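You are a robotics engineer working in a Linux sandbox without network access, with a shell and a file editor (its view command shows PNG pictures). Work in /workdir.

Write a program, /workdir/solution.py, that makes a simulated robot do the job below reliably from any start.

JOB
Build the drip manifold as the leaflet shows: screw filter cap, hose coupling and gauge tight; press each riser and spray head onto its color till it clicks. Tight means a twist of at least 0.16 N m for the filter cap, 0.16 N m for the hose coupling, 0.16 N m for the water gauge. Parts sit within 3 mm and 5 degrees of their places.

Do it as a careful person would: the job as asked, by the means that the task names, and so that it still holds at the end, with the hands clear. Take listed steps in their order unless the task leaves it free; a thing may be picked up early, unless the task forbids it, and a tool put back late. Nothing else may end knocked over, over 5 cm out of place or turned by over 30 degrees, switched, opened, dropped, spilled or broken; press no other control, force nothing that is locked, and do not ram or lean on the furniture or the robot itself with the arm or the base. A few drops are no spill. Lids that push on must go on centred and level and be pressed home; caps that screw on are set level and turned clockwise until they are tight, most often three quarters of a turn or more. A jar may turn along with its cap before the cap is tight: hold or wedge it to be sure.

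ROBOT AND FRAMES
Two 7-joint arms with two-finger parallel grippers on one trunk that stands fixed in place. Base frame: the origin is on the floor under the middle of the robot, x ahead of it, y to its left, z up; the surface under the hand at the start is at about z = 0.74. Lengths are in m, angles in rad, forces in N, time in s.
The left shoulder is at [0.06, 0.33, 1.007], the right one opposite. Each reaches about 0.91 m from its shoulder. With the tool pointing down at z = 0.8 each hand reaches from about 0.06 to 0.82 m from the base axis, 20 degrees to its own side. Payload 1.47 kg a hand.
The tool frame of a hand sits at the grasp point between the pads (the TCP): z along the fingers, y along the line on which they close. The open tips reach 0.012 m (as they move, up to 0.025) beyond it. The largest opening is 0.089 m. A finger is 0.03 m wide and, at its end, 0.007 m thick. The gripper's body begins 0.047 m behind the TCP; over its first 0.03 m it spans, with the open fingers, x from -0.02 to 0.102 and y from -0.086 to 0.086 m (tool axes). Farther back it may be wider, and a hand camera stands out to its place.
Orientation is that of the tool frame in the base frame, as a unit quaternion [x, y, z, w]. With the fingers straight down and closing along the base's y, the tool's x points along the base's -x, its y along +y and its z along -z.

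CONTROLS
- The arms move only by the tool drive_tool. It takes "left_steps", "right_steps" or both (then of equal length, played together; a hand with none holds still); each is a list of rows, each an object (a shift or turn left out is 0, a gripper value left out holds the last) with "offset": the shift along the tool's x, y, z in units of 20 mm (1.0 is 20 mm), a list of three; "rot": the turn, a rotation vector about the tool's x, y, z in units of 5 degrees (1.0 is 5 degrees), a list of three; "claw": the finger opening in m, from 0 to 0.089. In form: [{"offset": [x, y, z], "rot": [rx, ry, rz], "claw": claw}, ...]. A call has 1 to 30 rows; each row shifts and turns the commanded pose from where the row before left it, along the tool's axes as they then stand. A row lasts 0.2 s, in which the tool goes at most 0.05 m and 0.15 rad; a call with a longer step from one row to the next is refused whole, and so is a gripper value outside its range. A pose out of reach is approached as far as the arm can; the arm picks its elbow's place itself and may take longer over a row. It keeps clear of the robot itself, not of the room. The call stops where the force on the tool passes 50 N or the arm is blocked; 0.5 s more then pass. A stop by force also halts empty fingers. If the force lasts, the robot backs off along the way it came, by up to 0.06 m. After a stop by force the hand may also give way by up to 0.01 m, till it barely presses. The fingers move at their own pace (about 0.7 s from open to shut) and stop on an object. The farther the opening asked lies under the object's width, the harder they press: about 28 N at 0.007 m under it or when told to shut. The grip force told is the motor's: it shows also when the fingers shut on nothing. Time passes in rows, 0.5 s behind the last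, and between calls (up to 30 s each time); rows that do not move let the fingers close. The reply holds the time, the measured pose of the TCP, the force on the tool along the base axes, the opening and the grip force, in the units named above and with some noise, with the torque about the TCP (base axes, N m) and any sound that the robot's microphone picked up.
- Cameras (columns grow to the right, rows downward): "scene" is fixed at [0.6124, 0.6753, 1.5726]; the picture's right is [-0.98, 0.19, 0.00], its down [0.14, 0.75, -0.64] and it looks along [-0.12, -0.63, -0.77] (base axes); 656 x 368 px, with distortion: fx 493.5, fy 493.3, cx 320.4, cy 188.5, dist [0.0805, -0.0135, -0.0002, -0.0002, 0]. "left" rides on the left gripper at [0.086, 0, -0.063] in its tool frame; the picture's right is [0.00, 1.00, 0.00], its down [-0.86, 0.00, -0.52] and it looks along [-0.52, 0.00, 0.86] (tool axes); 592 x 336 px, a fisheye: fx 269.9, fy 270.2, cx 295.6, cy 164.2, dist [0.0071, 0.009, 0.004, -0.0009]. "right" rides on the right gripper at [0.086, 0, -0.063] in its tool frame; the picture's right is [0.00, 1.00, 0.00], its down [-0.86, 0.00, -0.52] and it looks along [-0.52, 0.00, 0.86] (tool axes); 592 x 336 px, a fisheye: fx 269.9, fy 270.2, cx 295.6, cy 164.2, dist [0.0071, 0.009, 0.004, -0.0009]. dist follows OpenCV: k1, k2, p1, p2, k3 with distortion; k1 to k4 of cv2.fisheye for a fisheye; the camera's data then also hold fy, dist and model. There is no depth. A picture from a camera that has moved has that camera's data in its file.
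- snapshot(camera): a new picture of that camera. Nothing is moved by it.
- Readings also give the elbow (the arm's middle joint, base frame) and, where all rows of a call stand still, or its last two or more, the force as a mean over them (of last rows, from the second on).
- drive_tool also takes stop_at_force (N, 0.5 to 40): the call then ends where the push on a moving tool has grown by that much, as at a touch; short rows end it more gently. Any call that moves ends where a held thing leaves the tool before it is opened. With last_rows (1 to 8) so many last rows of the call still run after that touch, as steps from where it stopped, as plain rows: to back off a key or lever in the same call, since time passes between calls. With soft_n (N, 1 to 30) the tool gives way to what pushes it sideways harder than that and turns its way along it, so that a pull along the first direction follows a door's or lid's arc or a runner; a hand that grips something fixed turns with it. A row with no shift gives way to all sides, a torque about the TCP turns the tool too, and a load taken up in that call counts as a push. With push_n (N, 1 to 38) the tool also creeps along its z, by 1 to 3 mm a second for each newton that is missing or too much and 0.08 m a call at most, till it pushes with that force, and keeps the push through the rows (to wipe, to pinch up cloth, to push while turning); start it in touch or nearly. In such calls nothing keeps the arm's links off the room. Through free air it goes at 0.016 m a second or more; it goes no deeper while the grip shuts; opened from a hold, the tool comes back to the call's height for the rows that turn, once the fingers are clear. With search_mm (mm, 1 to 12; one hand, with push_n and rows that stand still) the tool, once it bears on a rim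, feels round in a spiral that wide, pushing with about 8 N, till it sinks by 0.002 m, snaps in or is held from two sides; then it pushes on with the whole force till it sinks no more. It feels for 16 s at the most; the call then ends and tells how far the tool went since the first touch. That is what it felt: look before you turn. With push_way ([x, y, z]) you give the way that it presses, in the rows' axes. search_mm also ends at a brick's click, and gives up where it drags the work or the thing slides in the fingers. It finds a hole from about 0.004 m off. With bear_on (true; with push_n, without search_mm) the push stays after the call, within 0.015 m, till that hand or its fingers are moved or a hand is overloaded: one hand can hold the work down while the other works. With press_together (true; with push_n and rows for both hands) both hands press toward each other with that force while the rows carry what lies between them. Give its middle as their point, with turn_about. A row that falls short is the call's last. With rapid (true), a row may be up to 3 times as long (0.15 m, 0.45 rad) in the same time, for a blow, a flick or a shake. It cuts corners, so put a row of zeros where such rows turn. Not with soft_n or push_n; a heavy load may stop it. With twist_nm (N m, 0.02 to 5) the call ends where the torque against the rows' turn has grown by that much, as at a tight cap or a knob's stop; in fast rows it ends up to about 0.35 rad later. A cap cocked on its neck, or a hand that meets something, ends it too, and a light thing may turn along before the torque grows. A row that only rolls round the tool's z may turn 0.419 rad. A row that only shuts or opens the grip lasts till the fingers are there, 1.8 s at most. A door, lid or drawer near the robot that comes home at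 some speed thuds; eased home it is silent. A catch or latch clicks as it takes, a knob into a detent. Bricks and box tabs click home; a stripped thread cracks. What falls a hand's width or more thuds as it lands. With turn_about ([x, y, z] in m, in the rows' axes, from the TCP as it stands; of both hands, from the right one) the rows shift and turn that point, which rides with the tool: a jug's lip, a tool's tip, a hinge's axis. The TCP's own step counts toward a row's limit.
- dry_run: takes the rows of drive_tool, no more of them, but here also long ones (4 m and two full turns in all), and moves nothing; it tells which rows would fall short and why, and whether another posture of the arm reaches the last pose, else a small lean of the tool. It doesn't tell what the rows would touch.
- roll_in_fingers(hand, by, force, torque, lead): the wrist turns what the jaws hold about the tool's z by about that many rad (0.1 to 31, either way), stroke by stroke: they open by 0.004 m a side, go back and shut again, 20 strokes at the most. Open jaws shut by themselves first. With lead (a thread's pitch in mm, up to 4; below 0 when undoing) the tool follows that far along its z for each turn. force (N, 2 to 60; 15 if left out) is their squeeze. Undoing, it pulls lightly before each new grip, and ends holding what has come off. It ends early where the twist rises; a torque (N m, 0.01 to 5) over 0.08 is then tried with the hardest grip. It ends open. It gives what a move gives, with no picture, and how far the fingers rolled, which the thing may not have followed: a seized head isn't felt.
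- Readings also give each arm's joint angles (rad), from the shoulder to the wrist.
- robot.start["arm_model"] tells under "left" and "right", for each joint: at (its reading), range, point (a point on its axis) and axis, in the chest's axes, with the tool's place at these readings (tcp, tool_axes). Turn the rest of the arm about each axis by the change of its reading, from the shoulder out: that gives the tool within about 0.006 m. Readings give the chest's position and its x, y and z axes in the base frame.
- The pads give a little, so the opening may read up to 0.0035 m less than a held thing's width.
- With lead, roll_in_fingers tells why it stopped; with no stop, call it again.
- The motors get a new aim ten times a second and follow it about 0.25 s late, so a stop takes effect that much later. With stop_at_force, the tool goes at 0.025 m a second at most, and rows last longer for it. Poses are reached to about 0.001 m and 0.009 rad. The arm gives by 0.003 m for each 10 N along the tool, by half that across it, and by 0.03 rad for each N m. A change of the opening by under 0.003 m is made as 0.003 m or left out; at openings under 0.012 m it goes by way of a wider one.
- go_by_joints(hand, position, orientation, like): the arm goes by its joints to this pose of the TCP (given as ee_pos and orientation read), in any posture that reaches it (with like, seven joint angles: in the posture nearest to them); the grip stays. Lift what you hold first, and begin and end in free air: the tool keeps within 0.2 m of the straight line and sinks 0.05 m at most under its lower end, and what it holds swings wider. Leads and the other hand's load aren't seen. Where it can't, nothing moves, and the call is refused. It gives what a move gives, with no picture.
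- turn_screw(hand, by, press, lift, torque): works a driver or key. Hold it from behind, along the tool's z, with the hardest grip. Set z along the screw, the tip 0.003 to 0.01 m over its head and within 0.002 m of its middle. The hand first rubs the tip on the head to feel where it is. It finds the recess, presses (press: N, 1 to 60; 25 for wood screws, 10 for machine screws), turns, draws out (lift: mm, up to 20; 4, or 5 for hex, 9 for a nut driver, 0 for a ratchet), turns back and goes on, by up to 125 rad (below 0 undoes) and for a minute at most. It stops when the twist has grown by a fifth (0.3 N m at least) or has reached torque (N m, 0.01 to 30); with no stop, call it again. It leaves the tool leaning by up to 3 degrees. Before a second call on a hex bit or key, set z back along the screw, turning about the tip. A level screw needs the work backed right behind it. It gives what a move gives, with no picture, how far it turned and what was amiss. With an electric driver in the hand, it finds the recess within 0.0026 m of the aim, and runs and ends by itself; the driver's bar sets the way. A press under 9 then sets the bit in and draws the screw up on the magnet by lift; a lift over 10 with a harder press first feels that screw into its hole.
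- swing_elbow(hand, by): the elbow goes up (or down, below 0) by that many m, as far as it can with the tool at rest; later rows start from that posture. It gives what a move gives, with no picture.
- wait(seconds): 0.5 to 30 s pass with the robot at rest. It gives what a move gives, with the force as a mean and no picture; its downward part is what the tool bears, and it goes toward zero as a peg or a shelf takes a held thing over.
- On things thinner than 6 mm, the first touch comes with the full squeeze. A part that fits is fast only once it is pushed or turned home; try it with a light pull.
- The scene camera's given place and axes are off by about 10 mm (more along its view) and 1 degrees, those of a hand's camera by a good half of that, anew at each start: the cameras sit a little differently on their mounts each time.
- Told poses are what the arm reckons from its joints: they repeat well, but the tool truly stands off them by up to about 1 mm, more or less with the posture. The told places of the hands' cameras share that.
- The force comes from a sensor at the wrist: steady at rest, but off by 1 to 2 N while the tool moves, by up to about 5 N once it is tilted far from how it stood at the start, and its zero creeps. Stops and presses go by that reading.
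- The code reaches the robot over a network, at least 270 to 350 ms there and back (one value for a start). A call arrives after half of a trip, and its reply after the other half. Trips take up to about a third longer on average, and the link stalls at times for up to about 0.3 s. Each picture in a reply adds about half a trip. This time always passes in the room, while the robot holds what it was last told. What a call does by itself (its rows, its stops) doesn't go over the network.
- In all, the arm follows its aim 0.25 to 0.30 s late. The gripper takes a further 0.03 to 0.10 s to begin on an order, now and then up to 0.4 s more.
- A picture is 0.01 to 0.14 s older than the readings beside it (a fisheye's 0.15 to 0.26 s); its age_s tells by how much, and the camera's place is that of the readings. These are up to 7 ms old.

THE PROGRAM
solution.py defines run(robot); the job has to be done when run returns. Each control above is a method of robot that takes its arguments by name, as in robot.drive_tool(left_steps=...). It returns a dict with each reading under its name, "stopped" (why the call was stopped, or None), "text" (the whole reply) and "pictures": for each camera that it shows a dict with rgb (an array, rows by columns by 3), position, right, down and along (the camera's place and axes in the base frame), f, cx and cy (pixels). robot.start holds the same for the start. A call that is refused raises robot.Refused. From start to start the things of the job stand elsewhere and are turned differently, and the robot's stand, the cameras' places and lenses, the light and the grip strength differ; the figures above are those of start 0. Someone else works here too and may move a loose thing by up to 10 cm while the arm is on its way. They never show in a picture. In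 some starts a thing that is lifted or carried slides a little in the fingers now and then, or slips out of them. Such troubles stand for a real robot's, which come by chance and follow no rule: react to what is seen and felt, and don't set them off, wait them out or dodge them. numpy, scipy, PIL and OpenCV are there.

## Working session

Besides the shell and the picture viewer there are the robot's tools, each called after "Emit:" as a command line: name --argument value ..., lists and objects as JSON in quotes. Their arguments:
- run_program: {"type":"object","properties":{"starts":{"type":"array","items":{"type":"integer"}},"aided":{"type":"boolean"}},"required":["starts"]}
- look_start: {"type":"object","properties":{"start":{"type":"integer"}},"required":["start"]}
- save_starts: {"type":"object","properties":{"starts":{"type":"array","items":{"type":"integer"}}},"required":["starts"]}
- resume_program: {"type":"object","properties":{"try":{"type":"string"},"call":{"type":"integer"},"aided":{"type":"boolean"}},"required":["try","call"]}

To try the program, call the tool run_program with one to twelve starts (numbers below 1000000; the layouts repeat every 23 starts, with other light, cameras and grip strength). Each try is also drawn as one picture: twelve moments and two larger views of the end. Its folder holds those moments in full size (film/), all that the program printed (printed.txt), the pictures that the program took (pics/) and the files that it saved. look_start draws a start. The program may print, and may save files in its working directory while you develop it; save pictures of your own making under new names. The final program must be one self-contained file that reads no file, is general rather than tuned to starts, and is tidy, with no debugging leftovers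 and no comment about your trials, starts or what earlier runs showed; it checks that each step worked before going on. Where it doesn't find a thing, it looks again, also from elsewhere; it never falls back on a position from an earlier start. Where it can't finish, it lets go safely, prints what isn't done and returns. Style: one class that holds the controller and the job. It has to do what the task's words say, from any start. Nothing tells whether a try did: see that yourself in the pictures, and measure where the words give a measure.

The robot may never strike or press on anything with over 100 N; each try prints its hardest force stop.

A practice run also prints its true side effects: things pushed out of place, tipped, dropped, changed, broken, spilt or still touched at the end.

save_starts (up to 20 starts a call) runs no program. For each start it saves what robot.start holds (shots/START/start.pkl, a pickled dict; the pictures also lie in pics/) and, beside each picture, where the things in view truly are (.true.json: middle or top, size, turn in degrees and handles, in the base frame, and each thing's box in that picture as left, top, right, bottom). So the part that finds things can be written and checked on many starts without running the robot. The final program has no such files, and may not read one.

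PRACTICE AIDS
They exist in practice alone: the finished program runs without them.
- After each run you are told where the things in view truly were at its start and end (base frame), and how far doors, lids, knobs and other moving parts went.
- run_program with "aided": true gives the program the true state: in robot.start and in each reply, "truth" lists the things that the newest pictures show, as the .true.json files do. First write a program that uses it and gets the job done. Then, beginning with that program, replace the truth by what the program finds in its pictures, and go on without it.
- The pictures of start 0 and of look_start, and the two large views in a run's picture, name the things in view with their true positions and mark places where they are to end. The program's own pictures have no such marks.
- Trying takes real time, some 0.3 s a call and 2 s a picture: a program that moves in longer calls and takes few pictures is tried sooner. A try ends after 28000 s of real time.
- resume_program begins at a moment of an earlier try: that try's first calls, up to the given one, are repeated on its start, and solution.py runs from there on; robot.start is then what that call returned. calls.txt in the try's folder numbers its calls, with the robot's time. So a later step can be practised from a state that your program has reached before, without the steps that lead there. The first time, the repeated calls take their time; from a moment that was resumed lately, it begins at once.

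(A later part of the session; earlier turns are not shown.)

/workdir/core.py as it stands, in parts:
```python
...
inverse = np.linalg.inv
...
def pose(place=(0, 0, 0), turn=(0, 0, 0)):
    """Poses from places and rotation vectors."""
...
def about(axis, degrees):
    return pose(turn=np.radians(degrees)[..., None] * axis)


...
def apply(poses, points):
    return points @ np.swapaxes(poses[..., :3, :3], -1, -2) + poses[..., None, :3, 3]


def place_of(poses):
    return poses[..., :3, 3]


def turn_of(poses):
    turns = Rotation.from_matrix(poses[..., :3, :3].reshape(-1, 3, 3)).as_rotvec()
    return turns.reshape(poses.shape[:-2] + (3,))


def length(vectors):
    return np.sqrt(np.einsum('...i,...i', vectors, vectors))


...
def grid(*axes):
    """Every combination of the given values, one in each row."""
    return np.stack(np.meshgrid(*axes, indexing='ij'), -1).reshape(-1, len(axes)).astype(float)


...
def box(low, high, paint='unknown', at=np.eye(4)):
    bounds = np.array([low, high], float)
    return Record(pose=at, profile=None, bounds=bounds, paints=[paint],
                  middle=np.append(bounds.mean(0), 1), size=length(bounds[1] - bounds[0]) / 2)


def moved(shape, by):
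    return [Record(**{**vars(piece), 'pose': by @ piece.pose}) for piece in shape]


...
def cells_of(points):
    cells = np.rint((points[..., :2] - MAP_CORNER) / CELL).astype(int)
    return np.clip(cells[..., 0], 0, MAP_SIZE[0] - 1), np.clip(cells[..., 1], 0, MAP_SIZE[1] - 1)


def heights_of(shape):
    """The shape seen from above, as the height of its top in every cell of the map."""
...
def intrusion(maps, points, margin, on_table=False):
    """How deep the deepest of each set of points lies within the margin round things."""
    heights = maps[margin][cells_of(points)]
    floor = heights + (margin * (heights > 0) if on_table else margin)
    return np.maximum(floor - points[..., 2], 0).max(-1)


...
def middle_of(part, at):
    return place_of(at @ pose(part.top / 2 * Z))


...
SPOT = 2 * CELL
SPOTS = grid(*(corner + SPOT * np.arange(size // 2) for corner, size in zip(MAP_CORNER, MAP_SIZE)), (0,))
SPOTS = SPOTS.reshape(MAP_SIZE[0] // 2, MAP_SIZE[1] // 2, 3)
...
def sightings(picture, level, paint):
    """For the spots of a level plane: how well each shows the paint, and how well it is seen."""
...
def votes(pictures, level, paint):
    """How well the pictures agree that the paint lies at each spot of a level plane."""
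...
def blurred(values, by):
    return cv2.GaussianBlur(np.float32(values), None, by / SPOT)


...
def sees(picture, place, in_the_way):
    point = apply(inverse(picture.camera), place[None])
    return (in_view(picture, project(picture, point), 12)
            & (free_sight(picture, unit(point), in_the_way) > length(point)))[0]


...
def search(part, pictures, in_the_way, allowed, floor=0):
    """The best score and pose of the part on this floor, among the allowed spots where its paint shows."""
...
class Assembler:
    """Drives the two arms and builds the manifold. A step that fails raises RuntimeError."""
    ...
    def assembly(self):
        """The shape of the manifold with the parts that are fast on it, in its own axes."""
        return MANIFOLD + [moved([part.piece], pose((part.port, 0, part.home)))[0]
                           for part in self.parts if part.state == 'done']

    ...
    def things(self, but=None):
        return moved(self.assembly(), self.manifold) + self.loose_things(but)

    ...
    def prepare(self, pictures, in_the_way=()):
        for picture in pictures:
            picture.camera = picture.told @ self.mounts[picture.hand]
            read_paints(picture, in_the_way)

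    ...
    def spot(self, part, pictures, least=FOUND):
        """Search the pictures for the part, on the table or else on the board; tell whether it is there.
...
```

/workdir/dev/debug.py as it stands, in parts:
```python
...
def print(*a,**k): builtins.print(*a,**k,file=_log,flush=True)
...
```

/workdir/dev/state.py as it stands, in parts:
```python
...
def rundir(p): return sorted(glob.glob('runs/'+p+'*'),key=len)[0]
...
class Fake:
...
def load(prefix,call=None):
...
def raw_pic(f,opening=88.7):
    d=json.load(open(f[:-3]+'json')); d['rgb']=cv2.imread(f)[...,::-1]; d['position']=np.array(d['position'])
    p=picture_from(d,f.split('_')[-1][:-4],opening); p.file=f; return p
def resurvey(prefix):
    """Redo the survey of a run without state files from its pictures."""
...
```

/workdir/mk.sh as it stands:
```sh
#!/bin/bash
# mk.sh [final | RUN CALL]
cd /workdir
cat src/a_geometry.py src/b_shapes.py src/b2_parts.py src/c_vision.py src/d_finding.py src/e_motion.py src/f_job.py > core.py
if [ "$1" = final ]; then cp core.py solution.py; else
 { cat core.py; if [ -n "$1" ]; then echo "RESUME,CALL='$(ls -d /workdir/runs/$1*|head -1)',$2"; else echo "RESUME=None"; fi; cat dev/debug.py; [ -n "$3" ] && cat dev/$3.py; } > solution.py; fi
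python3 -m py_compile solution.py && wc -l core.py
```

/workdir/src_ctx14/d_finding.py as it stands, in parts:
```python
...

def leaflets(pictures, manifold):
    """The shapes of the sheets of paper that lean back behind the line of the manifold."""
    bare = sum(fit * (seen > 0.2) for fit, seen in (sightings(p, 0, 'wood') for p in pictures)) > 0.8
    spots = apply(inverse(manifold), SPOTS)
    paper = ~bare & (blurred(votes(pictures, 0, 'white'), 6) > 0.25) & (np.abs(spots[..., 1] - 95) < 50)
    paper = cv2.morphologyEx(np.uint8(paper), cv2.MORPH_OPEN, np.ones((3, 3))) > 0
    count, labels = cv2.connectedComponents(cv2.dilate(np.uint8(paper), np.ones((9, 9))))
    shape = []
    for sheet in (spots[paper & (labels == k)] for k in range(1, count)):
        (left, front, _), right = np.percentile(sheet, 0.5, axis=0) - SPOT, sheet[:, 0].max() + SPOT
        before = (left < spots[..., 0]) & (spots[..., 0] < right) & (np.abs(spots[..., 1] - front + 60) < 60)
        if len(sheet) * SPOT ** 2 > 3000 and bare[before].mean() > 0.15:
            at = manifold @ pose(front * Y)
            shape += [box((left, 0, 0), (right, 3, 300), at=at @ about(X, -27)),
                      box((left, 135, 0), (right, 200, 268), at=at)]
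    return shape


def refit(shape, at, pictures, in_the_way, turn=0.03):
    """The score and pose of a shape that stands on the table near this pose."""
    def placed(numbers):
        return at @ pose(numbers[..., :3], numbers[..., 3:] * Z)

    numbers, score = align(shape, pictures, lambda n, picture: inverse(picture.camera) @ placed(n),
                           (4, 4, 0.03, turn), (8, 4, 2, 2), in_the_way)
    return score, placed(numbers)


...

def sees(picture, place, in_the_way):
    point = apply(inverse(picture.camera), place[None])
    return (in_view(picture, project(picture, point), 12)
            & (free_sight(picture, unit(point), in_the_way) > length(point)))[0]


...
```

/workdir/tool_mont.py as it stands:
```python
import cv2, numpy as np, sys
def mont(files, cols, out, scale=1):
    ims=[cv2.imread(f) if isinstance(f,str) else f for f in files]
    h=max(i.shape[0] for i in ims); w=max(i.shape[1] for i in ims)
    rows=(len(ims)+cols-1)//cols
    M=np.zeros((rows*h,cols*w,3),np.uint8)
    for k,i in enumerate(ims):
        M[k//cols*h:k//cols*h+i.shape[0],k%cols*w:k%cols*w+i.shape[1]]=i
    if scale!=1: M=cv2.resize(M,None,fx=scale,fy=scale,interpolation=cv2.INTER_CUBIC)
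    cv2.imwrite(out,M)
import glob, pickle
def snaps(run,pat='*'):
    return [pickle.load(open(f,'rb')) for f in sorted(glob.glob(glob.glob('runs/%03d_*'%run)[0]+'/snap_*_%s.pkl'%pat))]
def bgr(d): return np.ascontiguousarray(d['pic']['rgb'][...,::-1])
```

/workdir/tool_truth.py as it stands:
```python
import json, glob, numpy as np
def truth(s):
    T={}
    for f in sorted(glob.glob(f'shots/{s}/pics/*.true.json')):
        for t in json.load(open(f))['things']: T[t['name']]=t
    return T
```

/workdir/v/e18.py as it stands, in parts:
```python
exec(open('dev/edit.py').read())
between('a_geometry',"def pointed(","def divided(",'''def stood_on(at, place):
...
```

```bash
cd /workdir && ./mk.sh final >/dev/null; cat > v/s268.py <<'E'
exec(open('dev/state.py').read())
A=resurvey('063_start268'); pickle.dump({k:v for k,v in vars(A).items() if k not in('robot','pics','rest','find_manifold','tour','P')},open('v/A268.pkl','wb'))
for p in A.parts[:5]: p.state='done'
part=A.P['yellow riser']; part.state='lost'
for f in A.fixtures: print(place_of(inverse(A.manifold)@f.pose),f.bounds.ravel())
F=[f for f in A.rest if 486<=int(f.split('/')[-1].split('_')[0])<=540]
print([f.split('/')[-1] for f in F])
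print('true',apply(inverse(A.manifold),np.array([[641,-72,8.]])))
P=[raw_pic(f) for f in F[1:9]]
A.prepare(P,moved(A.assembly(),A.manifold)+A.fixtures)
others=A.things(part); ground=heights_of(others)[::2,::2]
i,j=(k//2 for k in cells_of(np.array([641,-72,0.])))
print(ground[i-4:i+5,j-8:j+9])
for p in P: print(p.file[-14:],sees(p,np.array([641,-72,8.]),others),end='; ')
r=search(part,P,others,np.ones_like(ground,bool)); print(r[0],middle_of(part,r[1]),r[1][:3,2])
print(A.spot(part,P))
mont(F[:9],3,'v/m.png',0.7)
E
./py v/s268.py; ls -d runs/*/ | while read d; do n=$(ls $d | grep -c state_); [ $n -gt 30 ] && echo -n "${d#runs/}:$n "; done
```

```text
[ 0.   71.05  0.  ] [-194.6     0.      0.    231.91    3.    300.  ]
[ 0.   71.05  0.  ] [-194.6   135.      0.    231.91  200.    268.  ]
[ 0.   41.83  0.  ] [-569.62    0.      0.   -498.16    3.    300.  ]
[ 0.   41.83  0.  ] [-569.62  135.      0.   -498.16  200.    268.  ]
[ -64.99 -121.95    0.14] [-25. -25.   0.  25.  25.  17.]
[295.88  32.18   0.14] [-24.   -24.     0.   186.03  24.    19.  ]
['486_left.png', '491_left.png', '496_left.png', '503_right.png', '505_right.png', '510_right.png', '513_right.png', '516_right.png', '519_right.png', '524_left.png', '527_left.png', '530_left.png', '533_left.png', '537_left.png']
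true [[209.72  89.72   8.14]]
[[ 0  0  0 14 14 14  7  7  7  7  7  7  7  7  7  7  7]
 [ 0  0  0 21 21 21 14 14 14 14 14 14 14 14 14 14 14]
 [ 0  0  0 28 28 28 21 21 21 21 21 21 21 21 21 21 21]
 [ 0  0  0 35 35 35 35 35 35 35 35 28 28 28 28 28 28]
 [ 0  0  0 42 42 42 42 42 42 42 42 35 35 35 35 35 35]
 [ 0  0  0 49 49 49 49 49 49 49 49 42 42 42 42 42 42]
 [ 0  0 63 63 63 56 56 56 56 56 56 49 49 49 49 49 49]
 [ 0  0 70 70 70 63 63 63 63 63 63 63 63 63 63 63 56]
 [ 0  0 77 77 77 70 70 70 70 70 70 70 70 70 70 70 63]]
s/491_left.png False; s/496_left.png False; /503_right.png False; /505_right.png False; /510_right.png False; /513_right.png False; /516_right.png False; /519_right.png False; 0.5368983531386308 [639.57 -71.5    8.43] [ 0.19  0.98 -0.07]
False
020_start13/:45 021_start2/:39 022_start46/:45 022_start47/:35 022_start50/:43 022_start51/:44 022_start52/:53 022_start53/:40 025_start10/:39 025_start11/:40 025_start14/:38 025_start8/:38 025_start9/:41 027_start15/:42 027_start16/:44 027_start18/:36 027_start20/:101 027_start21/:36 027_start22/:36 027_start50/:43 029_start17/:33 029_start19/:38 029_start20/:40 029_start35/:38 029_start47/:49 029_start53/:44 029_start69/:36 029_start71/:37 029_start72/:41 029_start74/:36 030_start29/:36 030_start31/:41 030_start32/:54 030_start33/:39 030_start34/:38 030_start37/:47 030_start38/:40 030_start39/:40 030_start41/:36 030_start82/:38 031_start82/:36 033_start26/:63 033_start28/:42 033_start30/:51 033_start40/:42 033_start42/:46 033_start43/:38 033_start44/:38 033_start45/:31 033_start48/:47 033_start49/:37 033_start60/:50 039_start12/:41 039_start26/:38 039_start30/:42 039_start48/:36 039_start54/:44 039_start55/:38 039_start56/:36 039_start57/:38 039_start61/:40 039_start62/:38 039_start63/:39 041_start64/:92 041_start65/:120 041_start66/:75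 041_start67/:89 041_start68/:99 041_start70/:86 041_start73/:94 041_start75/:99 041_start76/:134 041_start77/:84 042_start64/:90 042_start65/:64 042_start66/:74 042_start68/:63 042_start70/:58 042_start73/:54 042_start76/:95 042_start77/:63 043_start65/:80 050_start11/:49 050_start202/:34 050_start203/:36 050_start207/:35 051_start11/:38 051_start202/:36 051_start205/:39 051_start207/:37 055_start213/:45 055_start216/:45 055_start218/:45 055_start221/:44 056_start213/:46 056_start218/:66 059_start242/:73 059_start250/:78 059_start251/:59 060_start242/:97 060_start250/:103 060_start251/:105 061_start242/:41 061_start250/:44 064_start1/:31 064_start14/:35 064_start17/:34 064_start2/:44 064_start8/:32 
```

View /workdir/v/m.png

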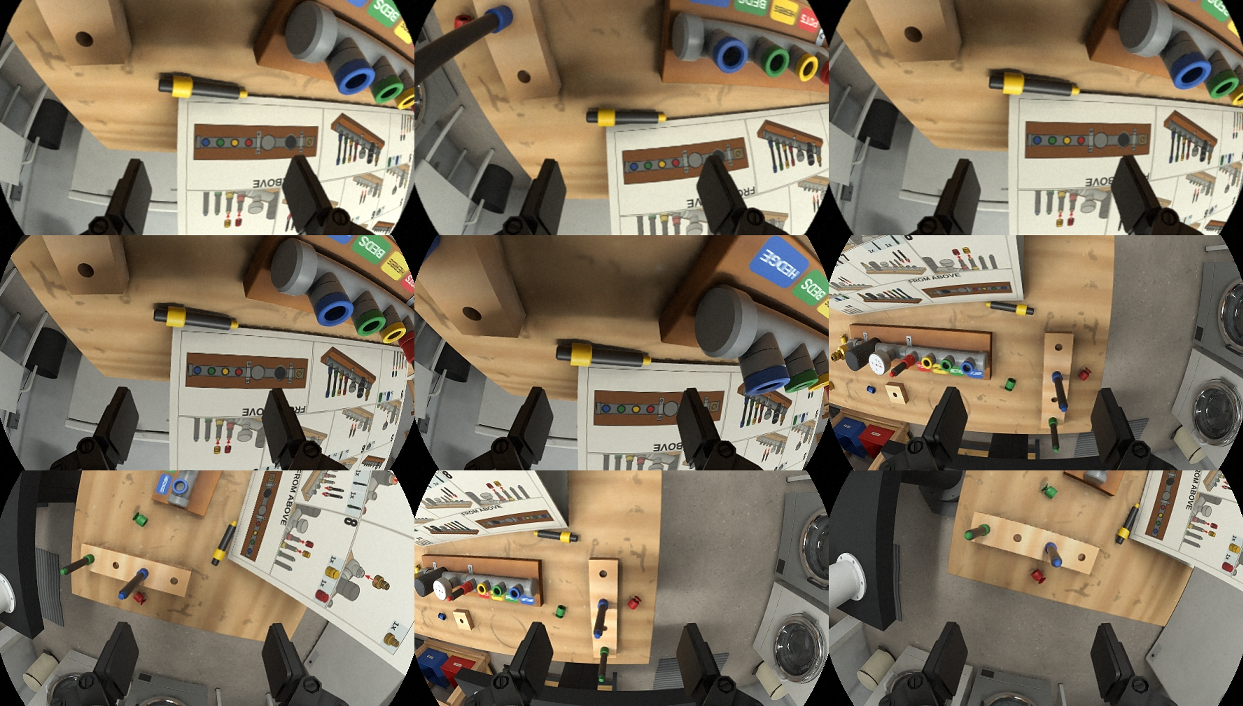

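```bash
cd /workdir && nproc; cat py; cat tool_truth.py; ./py - <<'E'
import sys; sys.path.insert(0,'.')
from tool_truth import truth
for s in range(23):
    T=truth(s); 
    print(s,[(k[:8],t['centre'][:2],t['yaw']) for k,t in T.items() if 'leaflet' in k or k=='drip manifold'], [t['size'] for k,t in T.items() if k=='manifold leaflet'][:s==2])
E
```

```text
2
#!/bin/bash
cd /workdir; PYTHONPATH=$PYTHONPATH:/workdir exec python3 "$@"
import json, glob, numpy as np
def truth(s):
    T={}
    for f in sorted(glob.glob(f'shots/{s}/pics/*.true.json')):
        for t in json.load(open(f))['things']: T[t['name']]=t
    return T
0 [('drip man', [0.683, -0.013], -135.0), ('manifold', [0.787, -0.13], -135.0)] []
1 [('drip man', [0.682, -0.085], -90.0)] []
2 [('drip man', [0.57, 0.119], -95.0)] []
3 [('drip man', [0.599, -0.044], -90.0)] []
4 [('drip man', [0.679, -0.089], -89.0)] []
5 [('drip man', [0.639, 0.129], -91.0), ('manifold', [0.799, 0.115], -90.0)] []
6 [('drip man', [0.632, -0.035], -90.0)] []
7 [('drip man', [0.632, -0.085], -90.0)] []
8 [('drip man', [0.621, 0.066], -88.0)] []
9 [('drip man', [0.702, -0.006], -92.0)] []
10 [('drip man', [0.625, 0.081], -89.0), ('manifold', [0.799, 0.115], -90.0)] []
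11 [('drip man', [0.67, -0.012], -135.0), ('manifold', [0.781, -0.137], -134.0)] []
12 [('drip man', [0.629, 0.031], -90.0)] []
13 [('drip man', [0.605, 0.001], -90.0), ('manifold', [0.794, -0.027], -90.0)] []
14 [('drip man', [0.632, -0.035], -90.0)] []
15 [('drip man', [0.57, 0.145], -95.0)] []
16 [('drip man', [0.705, 0.112], -86.0)] []
17 [('drip man', [0.634, 0.024], -92.0)] []
18 [('drip man', [0.682, 0.065], -90.0)] []
19 [('drip man', [0.661, -0.112], -92.0)] []
20 [('drip man', [0.633, -0.068], -91.0)] []
21 [('drip man', [0.587, 0.115], -91.0), ('manifold', [0.752, 0.1], -90.0)] []
22 [('drip man', [0.607, 0.131], -94.0), ('manifold', [0.786, 0.108], -91.0)] []
```

```bash
cd /workdir && mkdir -p v/S && cat > v/cache.py <<'E'
import sys
exec(open('dev/state.py').read())
_l=leaflets; LAST={}
def leaflets(pictures,manifold):
    LAST['bare']=sum(fit * (seen > 0.2) for fit, seen in (sightings(p, 0, 'wood') for p in pictures)) > 0.8
    LAST['white']=votes(pictures,0,'white'); LAST.setdefault('all',[]).append((LAST['bare'],np.float16(LAST['white']),manifold))
    return _l(pictures,manifold)
for s in range(int(sys.argv[1]),278,2):
    LAST.clear()
    try: A=resurvey('06[23]_start%d'%s)
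    except Exception as e: print(s,repr(e)); continue
    pickle.dump(dict(A={k:v for k,v in vars(A).items() if k not in('robot','pics','rest','find_manifold','tour','P','state')},sheets=LAST['all']),open('v/S/%d.pkl'%s,'wb'))
E
(OMP_NUM_THREADS=1 ./py v/cache.py 254 & OMP_NUM_THREADS=1 ./py v/cache.py 255; wait); ls v/S | wc -l; ./py - <<'E'
import sys; sys.path.insert(0,'.')
from tool_truth import truth
print(truth(5)['manifold leaflet'])
E
```

```text
24
{'name': 'manifold leaflet', 'centre': [0.799, 0.115, 0.873], 'size': [0.42, 0.193, 0.265], 'yaw': -90.0, 'tilt': 0, 'foot_top_z': [0.74, 1.005], 'box': [104, 30, 319, 251]}
```

```bash
cd /workdir && cat > v/leaf.py <<'E'
exec(open('dev/state.py').read())
def new(bare,white,manifold):
    paper = ~bare & (blurred(white, 6) > 0.25) & (np.abs(apply(inverse(manifold), SPOTS)[..., 1] - 95) < 60)
    paper = cv2.morphologyEx(np.uint8(paper), cv2.MORPH_OPEN, np.ones((3, 3))) > 0
    count, labels = cv2.connectedComponents(cv2.dilate(np.uint8(paper), np.ones((9, 9))))
    out=[]
    for sheet in (paper & (labels == k) for k in range(1, count)):
        if sheet.sum() * SPOT ** 2 <= 3000: continue
        frames = manifold @ about(Z, np.arange(-10, 10.1, 0.5))
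        ys = apply(inverse(frames), SPOTS[sheet])[..., 1]
        at = frames[(ys.mean(1) - np.percentile(ys, 0.5, axis=1)).argmin()]
        spots = apply(inverse(at), SPOTS)
        (left, front, _), right = np.percentile(spots[sheet], 0.5, axis=0) - SPOT, spots[sheet, 0].max() + SPOT
        before = (left < spots[..., 0]) & (spots[..., 0] < right) & (np.abs(spots[..., 1] - front + 60) < 60)
        if bare[before].mean() > 0.15: out.append((at @ pose(front * Y), left, right))
    return out
ims=[]
for s in range(254,278):
    D=pickle.load(open('v/S/%d.pkl'%s,'rb')); t=truth(s%23).get('manifold leaflet'); line=''
    for bare,white,m in D['sheets']:
        for at,l,r in new(bare,np.float32(white),m):
            rel=inverse(m)@at
            if l<0<r: line+=' | yaw %.1f (rel %.1f) front %.0f %.0f..%.0f'%(np.degrees(turn_of(at)[2]),np.degrees(turn_of(rel)[2]),rel[1,3],l,r)+(' TRUE %s'%apply(inverse(at),np.array([[*(1000*np.array(t['centre'][:2])),0]]))[0,:2].round() if t else '')
            else: line+=' [%.0f %.0f..%.0f]'%(np.degrees(turn_of(at)[2]),l,r)
    old=[f for f in D['A']['fixtures'] if f.bounds[0,0]<0<f.bounds[1,0] and f.bounds[1,2]==300][0]
    print(s,'old %.0f'%(inverse(m)@old.pose)[1,3],line)
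E
./py v/leaf.py
```

```text
254 old 70  | yaw -99.9 (rel -9.5) front 34 -237..198 [-97 -801..-455] [-88 -782..-517] | yaw -89.4 (rel 0.5) front 71 -212..212
255 old 67  | yaw -89.2 (rel 6.0) front 80 -214..223 [-101 -606..-528] | yaw -90.1 (rel 5.5) front 82 -209..215 [-90 -581..-513]
256 old 97  [-87 -743..-532] | yaw -90.2 (rel -0.0) front 97 -286..146 [-80 -723..-493] | yaw -90.1 (rel 0.0) front 97 -280..141
257 old 72  [-79 30..234] [-99 -240..-46] [-79 -758..-498] [-79 -755..-486] | yaw -90.0 (rel -1.5) front 76 -217..207
258 old 63  [-81 125..242] | yaw -95.6 (rel -5.0) front 22 -332..47 TRUE [  3. 139.] [-101 -584..-454] | yaw -89.9 (rel 1.0) front 65 -198..226 TRUE [15. 95.] [-90 -570..-506]
259 old 64  | yaw -97.6 (rel -7.5) front 38 -248..47 [-90 -735..-462] [-90 102..210] [-80 -713..-488] | yaw -89.1 (rel 1.0) front 66 -216..207
260 old 71  | yaw -100.3 (rel -10.0) front 30 -238..196 [-80 -756..-500] [-89 -784..-519] | yaw -90.3 (rel -0.5) front 71 -215..210
261 old 65  | yaw -81.8 (rel 6.5) front 35 -156..286 [-98 -644..-414] [-79 -610..-432] | yaw -92.1 (rel -3.5) front 76 -170..251
262 old 66  | yaw -88.1 (rel 3.0) front 33 -38..171 [-101 -284..-92] [-81 -687..-514] | yaw -90.3 (rel 1.0) front 69 -263..169
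263 old 78  | yaw -91.5 (rel -3.0) front 33 -267..179 TRUE [-38. 137.] [-90 -620..-556] | yaw -89.6 (rel -1.0) front 79 -246..177 TRUE [-34.  95.]
264 old 70  | yaw -134.8 (rel 0.5) front 70 -270..225 TRUE [ 9. 96.] | yaw -135.2 (rel 0.0) front 71 -201..218 TRUE [10. 97.]
265 old 65  [-100 -673..-500] | yaw -88.3 (rel 2.0) front 68 -234..199 | yaw -89.4 (rel 1.0) front 67 -230..196 [-90 -669..-556]
266 old 95  [-100 -704..-398] | yaw -89.9 (rel 0.0) front 93 -188..244 TRUE [31. 98.] [-80 -680..-499] | yaw -90.0 (rel 0.0) front 95 -183..237 TRUE [28. 94.]
267 old 75  [-80 -713..-492] | yaw -90.9 (rel -0.5) front 72 -222..209 [-80 -712..-488] | yaw -90.1 (rel 0.0) front 75 -215..209
268 old 71  | yaw -90.2 (rel 5.0) front 80 -184..244 [-90 -556..-488] [-90 -556..-491] | yaw -90.2 (rel 5.0) front 85 -184..241
269 old 75  | yaw -90.2 (rel -5.5) front 32 -241..159 [-92 562..816] | yaw -91.2 (rel -5.5) front 90 -238..185 [-94 576..805]
270 old 63  | yaw -98.5 (rel -6.0) front 27 -287..149 [-90 -678..-562] [-86 -667..-548] | yaw -89.3 (rel 3.0) front 71 -265..159
271 old 69  | yaw -88.6 (rel 1.0) front 32 -193..239 | yaw -88.1 (rel 1.5) front 70 -189..237 [-87 -630..-514]
272 old 84  | yaw -101.3 (rel -10.0) front 14 -267..38 [-82 -789..-517] | yaw -90.2 (rel 1.5) front 87 -240..184
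273 old 70  [-101 -267..-71] [-88 2..192] [-90 -773..-561] [-90 -768..-552] | yaw -88.9 (rel 1.5) front 73 -238..187
274 old 66  [-96 -606..-528] | yaw -91.1 (rel -0.0) front 67 -211..230 TRUE [ 4. 96.] [-90 -585..-517] | yaw -90.1 (rel 1.0) front 69 -197..67 TRUE [15. 96.]
275 old 76  | yaw -91.7 (rel 2.5) front 85 -240..230 TRUE [19. 97.] | yaw -91.1 (rel 3.0) front 84 -196..232 TRUE [19. 95.] [-96 -586..-515]
276 old 61  | yaw -130.9 (rel 4.5) front 44 -227..230 TRUE [ 20. 112.] | yaw -135.0 (rel -0.0) front 61 -201..220 TRUE [ 9. 95.]
277 old 72  | yaw -92.9 (rel -2.5) front 31 -220..177 | yaw -91.7 (rel -0.5) front 72 -208..209 [-91 -787..-522]
```

```bash
cd /workdir && sed -i 's/\[\.\.\., 1\] - 95) < 60/[..., 1] - 95) < 50/; s/np.arange(-10, 10.1, 0.5)/np.arange(-8, 8.1, 0.5)/' v/leaf.py && ./py v/leaf.py | sed 's/yaw //g; s/front //g; s/rel //g; s/ TRUE/ T/g'
```

```text
254 old 70  [-95 -798..-460] | -89.9 (0.5) 71 -217..215 [-88 -782..-517] | -89.4 (0.5) 71 -212..212
255 old 67  | -89.2 (6.0) 80 -213..219 [-98 -600..-527] | -90.1 (5.5) 82 -209..215 [-95 -595..-524]
256 old 97  [-86 -741..-545] | -90.2 (-0.0) 97 -286..146 [-82 -728..-502] | -90.1 (0.0) 97 -39..141 [-90 -280..-79]
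257 old 72  [-81 -766..-508] [-92 9..206] [-90 -220..-28] [-81 -763..-496] | -90.0 (-1.5) 76 -217..207
258 old 63  | -89.1 (1.5) 57 -325..55 T [ 22. 103.] [-86 117..234] [-90 -566..-506] | -89.9 (1.0) 65 -198..222 T [15. 95.] [-90 -570..-506]
259 old 64  [-90 -735..-475] | -90.1 (-0.0) 64 -231..57 [-90 102..210] | -89.1 (1.0) 66 -216..207 [-88 -730..-516]
260 old 71  [-82 -763..-510] | -90.8 (-0.5) 70 -220..213 [-88 -783..-518] | -90.3 (-0.5) 71 -212..210
261 old 65  [-96 -644..-414] | -92.3 (-4.0) 75 -179..261 [-81 -616..-442] | -92.1 (-3.5) 76 -169..251
262 old 66  | -83.1 (8.0) 47 -32..182 [-99 -280..-88] | -90.3 (1.0) 69 -262..166 [-87 -699..-536]
263 old 78  | -85.0 (3.5) 65 -257..190 T [-19. 108.] [-90 -620..-556] | -89.6 (-1.0) 79 -243..177 T [-34.  95.]
264 old 70  | -134.8 (0.5) 70 -256..225 T [ 9. 96.] | -134.7 (0.5) 71 -201..218 T [11. 97.]
265 old 65  [-98 -674..-508] | -88.3 (2.0) 68 -234..199 | -89.9 (0.5) 67 -233..195 [-90 -669..-557]
266 old 95  [-98 -705..-399] | -89.9 (0.0) 93 -188..244 T [31. 98.] [-82 -684..-509] | -90.0 (0.0) 95 -183..237 T [28. 94.]
267 old 75  [-82 -720..-502] | -90.9 (-0.5) 72 -220..209 [-88 -731..-518] | -90.1 (0.0) 75 -215..209
268 old 71  | -90.2 (5.0) 80 -184..244 [-96 -572..-496] | -90.2 (5.0) 84 -183..241 [-97 -574..-500]
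269 old 75  | -92.7 (-8.0) 51 -242..155 [-92 562..816] | -91.2 (-5.5) 90 -239..185 [-94 576..805]
270 old 63  | -90.0 (2.5) 67 -270..162 [-92 -681..-564] | -89.3 (3.0) 70 -265..159 [-90 -675..-558]
271 old 69  | -89.6 (0.0) 67 -195..237 | -88.1 (1.5) 70 -188..237 [-87 -630..-515]
272 old 84  | -83.3 (8.0) 58 -222..45 [-85 -799..-533] | -90.2 (1.5) 87 -236..184
273 old 70  [-88 2..192] [-88 -241..-50] [-90 -773..-561] [-88 -765..-548] | -88.9 (1.5) 73 -238..187
274 old 66  [-96 -605..-528] | -91.1 (-0.0) 67 -207..230 T [ 4. 96.] [-90 -585..-517] | -90.1 (1.0) 69 -197..67 T [15. 96.]
275 old 76  | -91.7 (2.5) 85 -212..230 T [19. 97.] | -91.1 (3.0) 84 -196..232 T [19. 95.] [-97 -586..-515]
276 old 61  | -132.9 (2.5) 52 -227..226 T [ 15. 104.] | -135.0 (-0.0) 61 -202..220 T [ 9. 95.]
277 old 72  | -89.9 (0.5) 76 -213..39 | -91.7 (-0.5) 72 -208..209 [-91 -787..-522]
```

```bash
cd /workdir && sed -i 's/np.ones((9, 9))/np.ones((23, 23))/' v/leaf.py && ./py v/leaf.py | sed 's/yaw //g; s/front //g; s/rel //g; s/ TRUE/ T/g; s/old [0-9]* //'
```

```text
254  [-95 -798..-460] | -89.9 (0.5) 71 -217..215 | -89.4 (0.5) 71 -212..212 [-88 -782..-517]
255  | -89.2 (6.0) 80 -213..219 [-98 -600..-527] | -90.1 (5.5) 82 -209..215 [-95 -595..-524]
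256  [-94 -758..-511] | -90.2 (-0.0) 97 -286..146 [-82 -728..-502] | -90.1 (0.0) 97 -279..141
257  [-81 -766..-508] | -90.6 (-1.5) 76 -221..208 [-81 -763..-496] | -90.0 (-1.5) 76 -217..207
258  | -89.1 (1.5) 57 -325..228 T [ 22. 103.] [-90 -566..-506] | -89.9 (1.0) 65 -198..222 T [15. 95.] [-90 -570..-506]
259  [-90 -735..-475] | -90.1 (-0.0) 64 -231..209 | -89.1 (1.0) 66 -216..207 [-88 -730..-516]
260  [-82 -763..-510] | -90.8 (-0.5) 70 -220..213 [-88 -783..-518] | -90.3 (-0.5) 71 -212..210
261  [-96 -644..-414] | -92.3 (-4.0) 75 -179..261 [-81 -616..-442] | -92.1 (-3.5) 76 -169..251
262  | -92.6 (-1.5) 42 -267..162 | -90.3 (1.0) 69 -262..166 [-87 -699..-536]
263  | -85.0 (3.5) 65 -257..190 T [-19. 108.] | -89.6 (-1.0) 79 -243..177 T [-34.  95.] [-90 -620..-556]
264  | -134.8 (0.5) 70 -256..225 T [ 9. 96.] | -134.7 (0.5) 71 -201..218 T [11. 97.]
265  [-98 -674..-508] | -88.3 (2.0) 68 -234..199 | -89.9 (0.5) 67 -233..195 [-90 -669..-557]
266  [-98 -705..-399] | -89.9 (0.0) 93 -188..244 T [31. 98.] [-82 -684..-509] | -90.0 (0.0) 95 -183..237 T [28. 94.]
267  [-90 -738..-474] | -90.9 (-0.5) 72 -220..209 [-88 -731..-518] | -90.1 (0.0) 75 -215..209
268  | -90.2 (5.0) 80 -184..244 [-96 -572..-496] | -90.2 (5.0) 84 -183..241 [-97 -574..-500]
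269  | -92.7 (-8.0) 51 -242..230 [-92 562..816] | -91.2 (-5.5) 90 -239..185 [-94 576..805]
270  | -90.0 (2.5) 67 -270..162 [-92 -681..-564] | -89.3 (3.0) 70 -265..159 [-90 -675..-558]
271  | -89.6 (0.0) 67 -195..237 | -88.1 (1.5) 70 -188..237 [-87 -630..-515]
272  | -83.3 (8.0) 58 -222..45 [-85 -799..-533] | -90.2 (1.5) 87 -236..184
273  | -89.9 (1.0) 72 -241..187 [-90 -773..-561] [-88 -765..-548] | -88.9 (1.5) 73 -238..187
274  | -91.1 (-0.0) 67 -207..230 T [ 4. 96.] [-96 -605..-528] | -90.1 (1.0) 69 -197..67 T [15. 96.] [-90 -585..-517]
275  | -91.7 (2.5) 85 -212..230 T [19. 97.] | -91.1 (3.0) 84 -196..232 T [19. 95.] [-97 -586..-515]
276  | -132.9 (2.5) 52 -227..226 T [ 15. 104.] | -135.0 (-0.0) 61 -202..220 T [ 9. 95.]
277  | -89.9 (0.5) 76 -213..39 | -91.7 (-0.5) 72 -208..209 [-91 -787..-522]
```

```bash
cd /workdir && ./py - <<'E'
exec(open('dev/state.py').read())
ims=[]
for s in (274,268,256):
    D=pickle.load(open('v/S/%d.pkl'%s,'rb')); bare,white,m=D['sheets'][1]
    im=np.dstack([np.uint8(255*(blurred(np.float32(white),6)>0.25))]*3); im[bare,:2]//=2; im[bare,2]=200
    band=np.abs(apply(inverse(m),SPOTS)[...,1]-95)<50; im[band&~bare&(im[...,0]==0)]=(90,0,0)
    i,j=(k//2 for k in cells_of(place_of(m))); ims.append(cv2.resize(np.ascontiguousarray(im[i-20:i+60,j-70:j+70][::-1,::-1]),None,fx=3,fy=3,interpolation=0))
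cv2.imwrite('v/m.png',np.hstack(ims))
E
```

```text
(no output)
```

View /workdir/v/m.png

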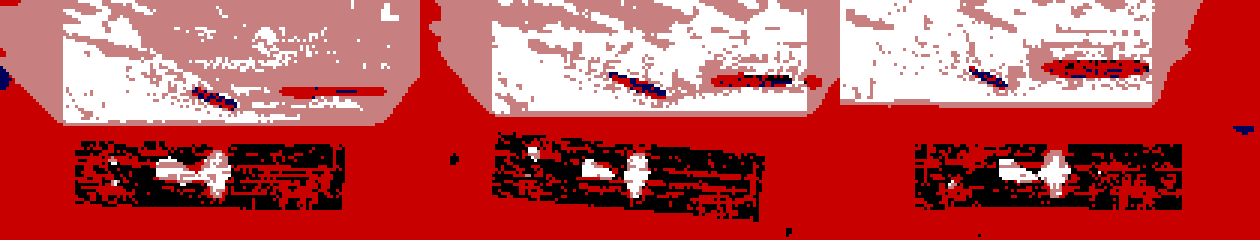

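```bash
cd /workdir && for th in 0.55 0.7; do sed "s/paper = ~bare & (blurred(white, 6) > 0.25) &/paper = (blurred(white, 6) > np.where(bare, $th, 0.25)) \&/" v/leaf.py > v/leaf2.py;  ./py v/leaf2.py | sed 's/yaw //g; s/front //g; s/rel //g; s/ TRUE/ T/g; s/old [0-9]* //; s/\[-[0-9]* [-0-9]*\.\.[-0-9]*\]//g; s/([-0-9.]*) //g; s/  */ /g' | cut -d'|' -f1,3 | tr '\n' ';'; echo; done
```

```text
254 | -89.9 70 -257..223 ;255 | -90.1 82 -237..223 ;256 | -90.6 94 -285..144;257 | -89.5 73 -247..212;258 | -89.9 65 -222..226 T [15. 95.] ;259 | -89.1 65 -237..215 ;260 | -90.3 71 -251..214;261 | -92.1 75 -195..255;262 | -89.8 70 -265..195 ;263 | -90.1 78 -252..204 T [-35. 95.] ;264 | -134.2 70 -226..225 T [13. 97.];265 | -89.4 67 -239..229 ;266 | -90.0 95 -203..245 T [28. 94.];267 | -91.1 73 -253..216 ;268 | -90.2 81 -204..245 ;269 | -91.2 88 -248..188 ;270 | -90.3 68 -267..177 ;271 | -88.1 69 -225..245 ;272 | -90.2 86 -244..192;273 | -89.4 72 -243..189;274 | -90.1 69 -241..227 T [15. 96.] ;275 | -91.6 83 -221..236 T [18. 97.] ;276 | -135.0 61 -229..220 T [ 9. 95.];277 | -91.7 70 -250..217 ;
254 | -89.4 71 -215..216 ;255 | -90.1 82 -209..215 ;256 | -90.1 97 -279..141;257 | -90.0 76 -221..207;258 | -89.9 65 -202..222 T [15. 95.] ;259 | -89.1 66 -220..207 ;260 | -90.3 71 -217..210;261 | -92.1 76 -182..251;262 | -90.3 69 -262..166 ;263 | -89.1 79 -242..178 T [-32. 94.] ;264 | -135.2 71 -215..218 T [10. 97.];265 | -89.4 67 -231..196 ;266 | -90.0 95 -187..237 T [28. 94.];267 | -90.1 75 -215..209;268 | -90.2 85 -185..241 ;269 | -91.2 90 -239..185 ;270 | -89.3 70 -265..159 ;271 | -88.1 70 -191..237 ;272 | -90.2 87 -236..184;273 | -88.9 73 -238..187;274 | -90.1 69 -205..179 T [15. 96.] ;275 | -91.1 84 -200..232 T [19. 95.] ;276 | -135.0 61 -218..220 T [ 9. 95.];277 | -91.7 72 -213..209 ;
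```

```bash
cd /workdir && ./py - <<'E'
exec(open('dev/state.py').read())
ims=[]
for s in (274,256):
    D=pickle.load(open('v/S/%d.pkl'%s,'rb')); A=Assembler(Fake(pickle.load(open(f'shots/{s%23}/start.pkl','rb')))); vars(A).update(D['A']); m=A.manifold
    run=rundir('06[23]_start%d'%s)
    F=[f for f in sorted(glob.glob(run+'/pics/*.png'),key=lambda f:int(f.split('/')[-1].split('_')[0])) if 'scene' not in f]
    P=[raw_pic(f) for f in F[:16]]; A.prepare(P)
    W=np.array([fit*(seen>0.2) for fit,seen in (sightings(p,0,'wood') for p in P)])
    i,j=(k//2 for k in cells_of(place_of(m))); row=[]
    for v in (W.sum(0)/1.6,W.max(0),votes(P,0,'wood')):
        row.append(cv2.resize(np.uint8(np.clip(255*v,0,255))[i-20:i+60,j-70:j+70][::-1,::-1].copy(),None,fx=3,fy=3,interpolation=0))
    ims.append(np.hstack(row))
    print(np.round(W[:,i+28,j-40],2))
cv2.imwrite('v/m.png',np.vstack(ims))
E
```

```text
[0.22 0.   0.07 0.   0.   0.   0.   0.03 0.   0.41 0.18 0.   0.1  0.   0.01 0.  ]
[1. 1. 1. 0. 0. 0. 0. 1. 0. 1. 1. 0. 1. 0. 1. 1.]
```

View /workdir/v/m.png

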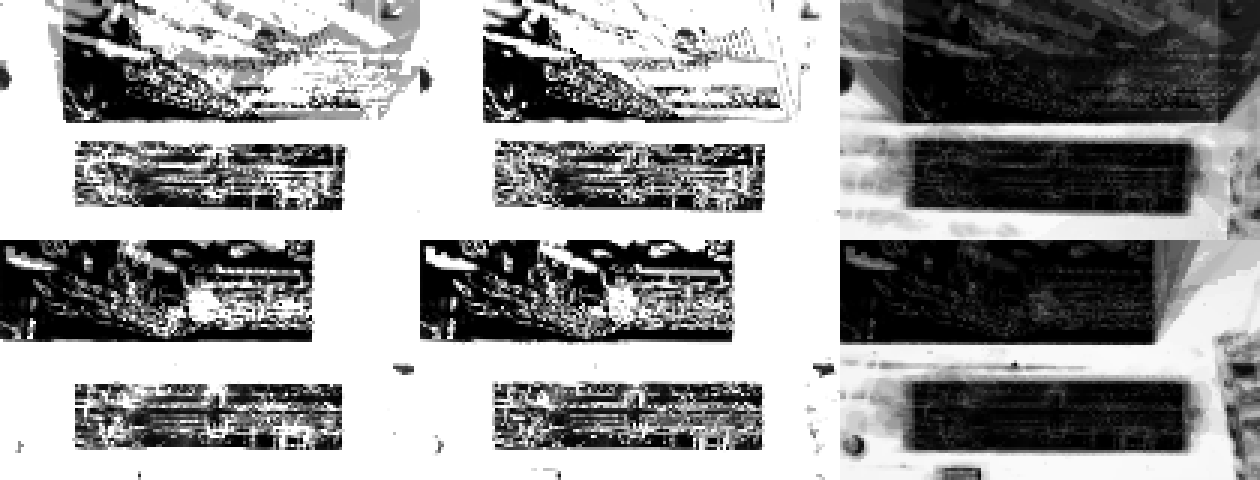

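```bash
cd /workdir && for th in 0.64; do sed "s/paper = ~bare & (blurred(white, 6) > 0.25) &/paper = (blurred(white, 6) > np.where(bare, $th, 0.25)) \&/" v/leaf.py > v/leaf2.py;  ./py v/leaf2.py | sed 's/yaw //g; s/front //g; s/rel //g; s/ TRUE/ T/g; s/old [0-9]* //; s/\[-[0-9]* [-0-9]*\.\.[-0-9]*\]//g; s/([-0-9.]*) //g; s/  */ /g' | cut -d'|' -f1,3 | tr '\n' ';'; echo; done; cat dev/edit.py
cat > v/e19.py <<'E'
exec(open('dev/edit.py').read())
def sub(f,a,b):
    s=open('src/'+f).read(); assert s.count(a)==1,(f,a,s.count(a)); open('src/'+f,'w').write(s.replace(a,b))
s=open('src/d_finding.py').read(); i=s.index('def leaflets('); j=s.index('def refit(')
sub('d_finding.py',s[i:j],'''def leaflets(pictures, manifold):
    """The shapes of the sheets of paper that lean back behind the line of the manifold, a little askew to it."""
    bare = sum(fit * (seen > 0.2) for fit, seen in (sightings(p, 0, 'wood') for p in pictures)) > 0.8
    behind = np.abs(apply(inverse(manifold), SPOTS)[..., 1] - 95) < 50
    paper = behind & (blurred(votes(pictures, 0, 'white'), 6) > np.where(bare, 0.64, 0.25))
    paper = cv2.morphologyEx(np.uint8(paper), cv2.MORPH_OPEN, np.ones((3, 3))) > 0
    count, labels = cv2.connectedComponents(cv2.dilate(np.uint8(paper), np.ones((23, 23))))
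    shape, headings = [], manifold @ about(Z, np.linspace(-8, 8, 33))
    for sheet in (paper & (labels == k) for k in range(1, count)):
        depths = apply(inverse(headings), SPOTS[sheet])[..., 1]
        heading = headings[(depths.mean(1) - np.percentile(depths, 0.5, axis=1)).argmin()]
        spots = apply(inverse(heading), SPOTS)
        (left, front, _), right = np.percentile(spots[sheet], 0.5, axis=0) - SPOT, spots[sheet, 0].max() + SPOT
        before = (left < spots[..., 0]) & (spots[..., 0] < right) & (np.abs(spots[..., 1] - front + 60) < 60)
        if sheet.sum() * SPOT ** 2 > 3000 and bare[before].mean() > 0.15:
            at = heading @ pose(front * Y)
            shape += [box((left, 0, 0), (right, 3, 300), at=at @ about(X, -27)),
                      box((left, 135, 0), (right, 200, 268), at=at)]
    return shape


''')
sub('d_finding.py','''def sees(picture''','''def low_way(safe, maps, solid, begin, end):
    """The shifts that take a solid with a part in it from its place toward another, where a fall does the least harm.

    The way keeps low and well within the safe spots, for the higher a part falls from, the farther it rolls.
    It ends where the rest is best done through the air.
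    """
    shifts = 12 * grid(np.arange(-45, 46), np.arange(-45, 46), (0,)).reshape(91, 91, 3)
    rows, columns = cells_of(begin + shifts)
    room = SPOT * cv2.distanceTransform(np.uint8(safe), cv2.DIST_L2, 5)[rows // 2, columns // 2]
    near, wide = (np.array([intrusion(maps, row[:, None] + solid, margin) for row in shifts]) for margin in (6, 16))
    shifts[..., 2] = np.where(near > 0, near + 14, 0)

    def risk(height):
        return 0.03 + np.exp(-room / (30 + 0.45 * height))

    toll = risk(begin[2] + shifts[..., 2]) * np.where(wide > shifts[..., 2], 3, 1)
    rest = risk(np.maximum(end[2], begin[2] + wide)) * 2 * length(end - begin - shifts) * np.where(wide > 0, 3, 1)
    numbers, onward = np.arange(toll.size).reshape(toll.shape), np.full(toll.shape, -1)
    for step in np.tile(grid((-1, 0, 1), (-1, 0, 1)).astype(int), (60, 1)):
        beside = np.roll(numbers, step, (0, 1))
        cost = rest.flat[beside] + (toll + toll.flat[beside]) / 2 * length(shifts.reshape(-1, 3)[beside] - shifts)
        rest, onward = np.minimum(cost, rest), np.where(cost < rest, beside, onward)
    way = [numbers[45, 45]]
    while onward.flat[way[-1]] >= 0:
        way.append(onward.flat[way[-1]])
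    return shifts.reshape(-1, 3)[way[1:]]


def sees(picture''')
E
./py v/e19.py && ./mk.sh final
```

```text
254 | -89.4 71 -220..216 ;255 | -90.1 82 -217..219 ;256 | -90.1 97 -279..141;257 | -90.0 76 -225..207;258 | -89.9 65 -210..222 T [15. 95.] ;259 | -89.1 66 -224..211 ;260 | -90.3 71 -235..210;261 | -92.1 76 -187..251;262 | -90.3 69 -262..170 ;263 | -90.1 78 -248..180 T [-35. 95.] ;264 | -135.2 71 -220..218 T [10. 97.];265 | -89.4 67 -232..196 ;266 | -90.0 95 -191..241 T [28. 94.];267 | -90.1 75 -223..213;268 | -90.2 85 -192..241 ;269 | -91.2 90 -240..185 ;270 | -89.3 71 -266..162 ;271 | -88.1 70 -203..241 ;272 | -90.2 87 -240..188;273 | -88.9 73 -238..187;274 | -90.1 69 -221..211 T [15. 96.] ;275 | -91.1 84 -208..233 T [19. 95.] ;276 | -135.0 61 -223..220 T [ 9. 95.];277 | -91.7 72 -221..213 ;
import re
def sub(f,a,b,n=1):
    s=open('/workdir/src/'+f+'.py').read(); assert s.count(a)>=1,(f,a); assert n!=1 or s.count(a)==1,(f,a,s.count(a)); open('/workdir/src/'+f+'.py','w').write(s.replace(a,b))
def between(f,a,b,new):
    s=open('/workdir/src/'+f+'.py').read(); i=s.index(a); j=s.index(b,i+1) if b else len(s); open('/workdir/src/'+f+'.py','w').write(s[:i]+new+s[j:])
1939 core.py
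```

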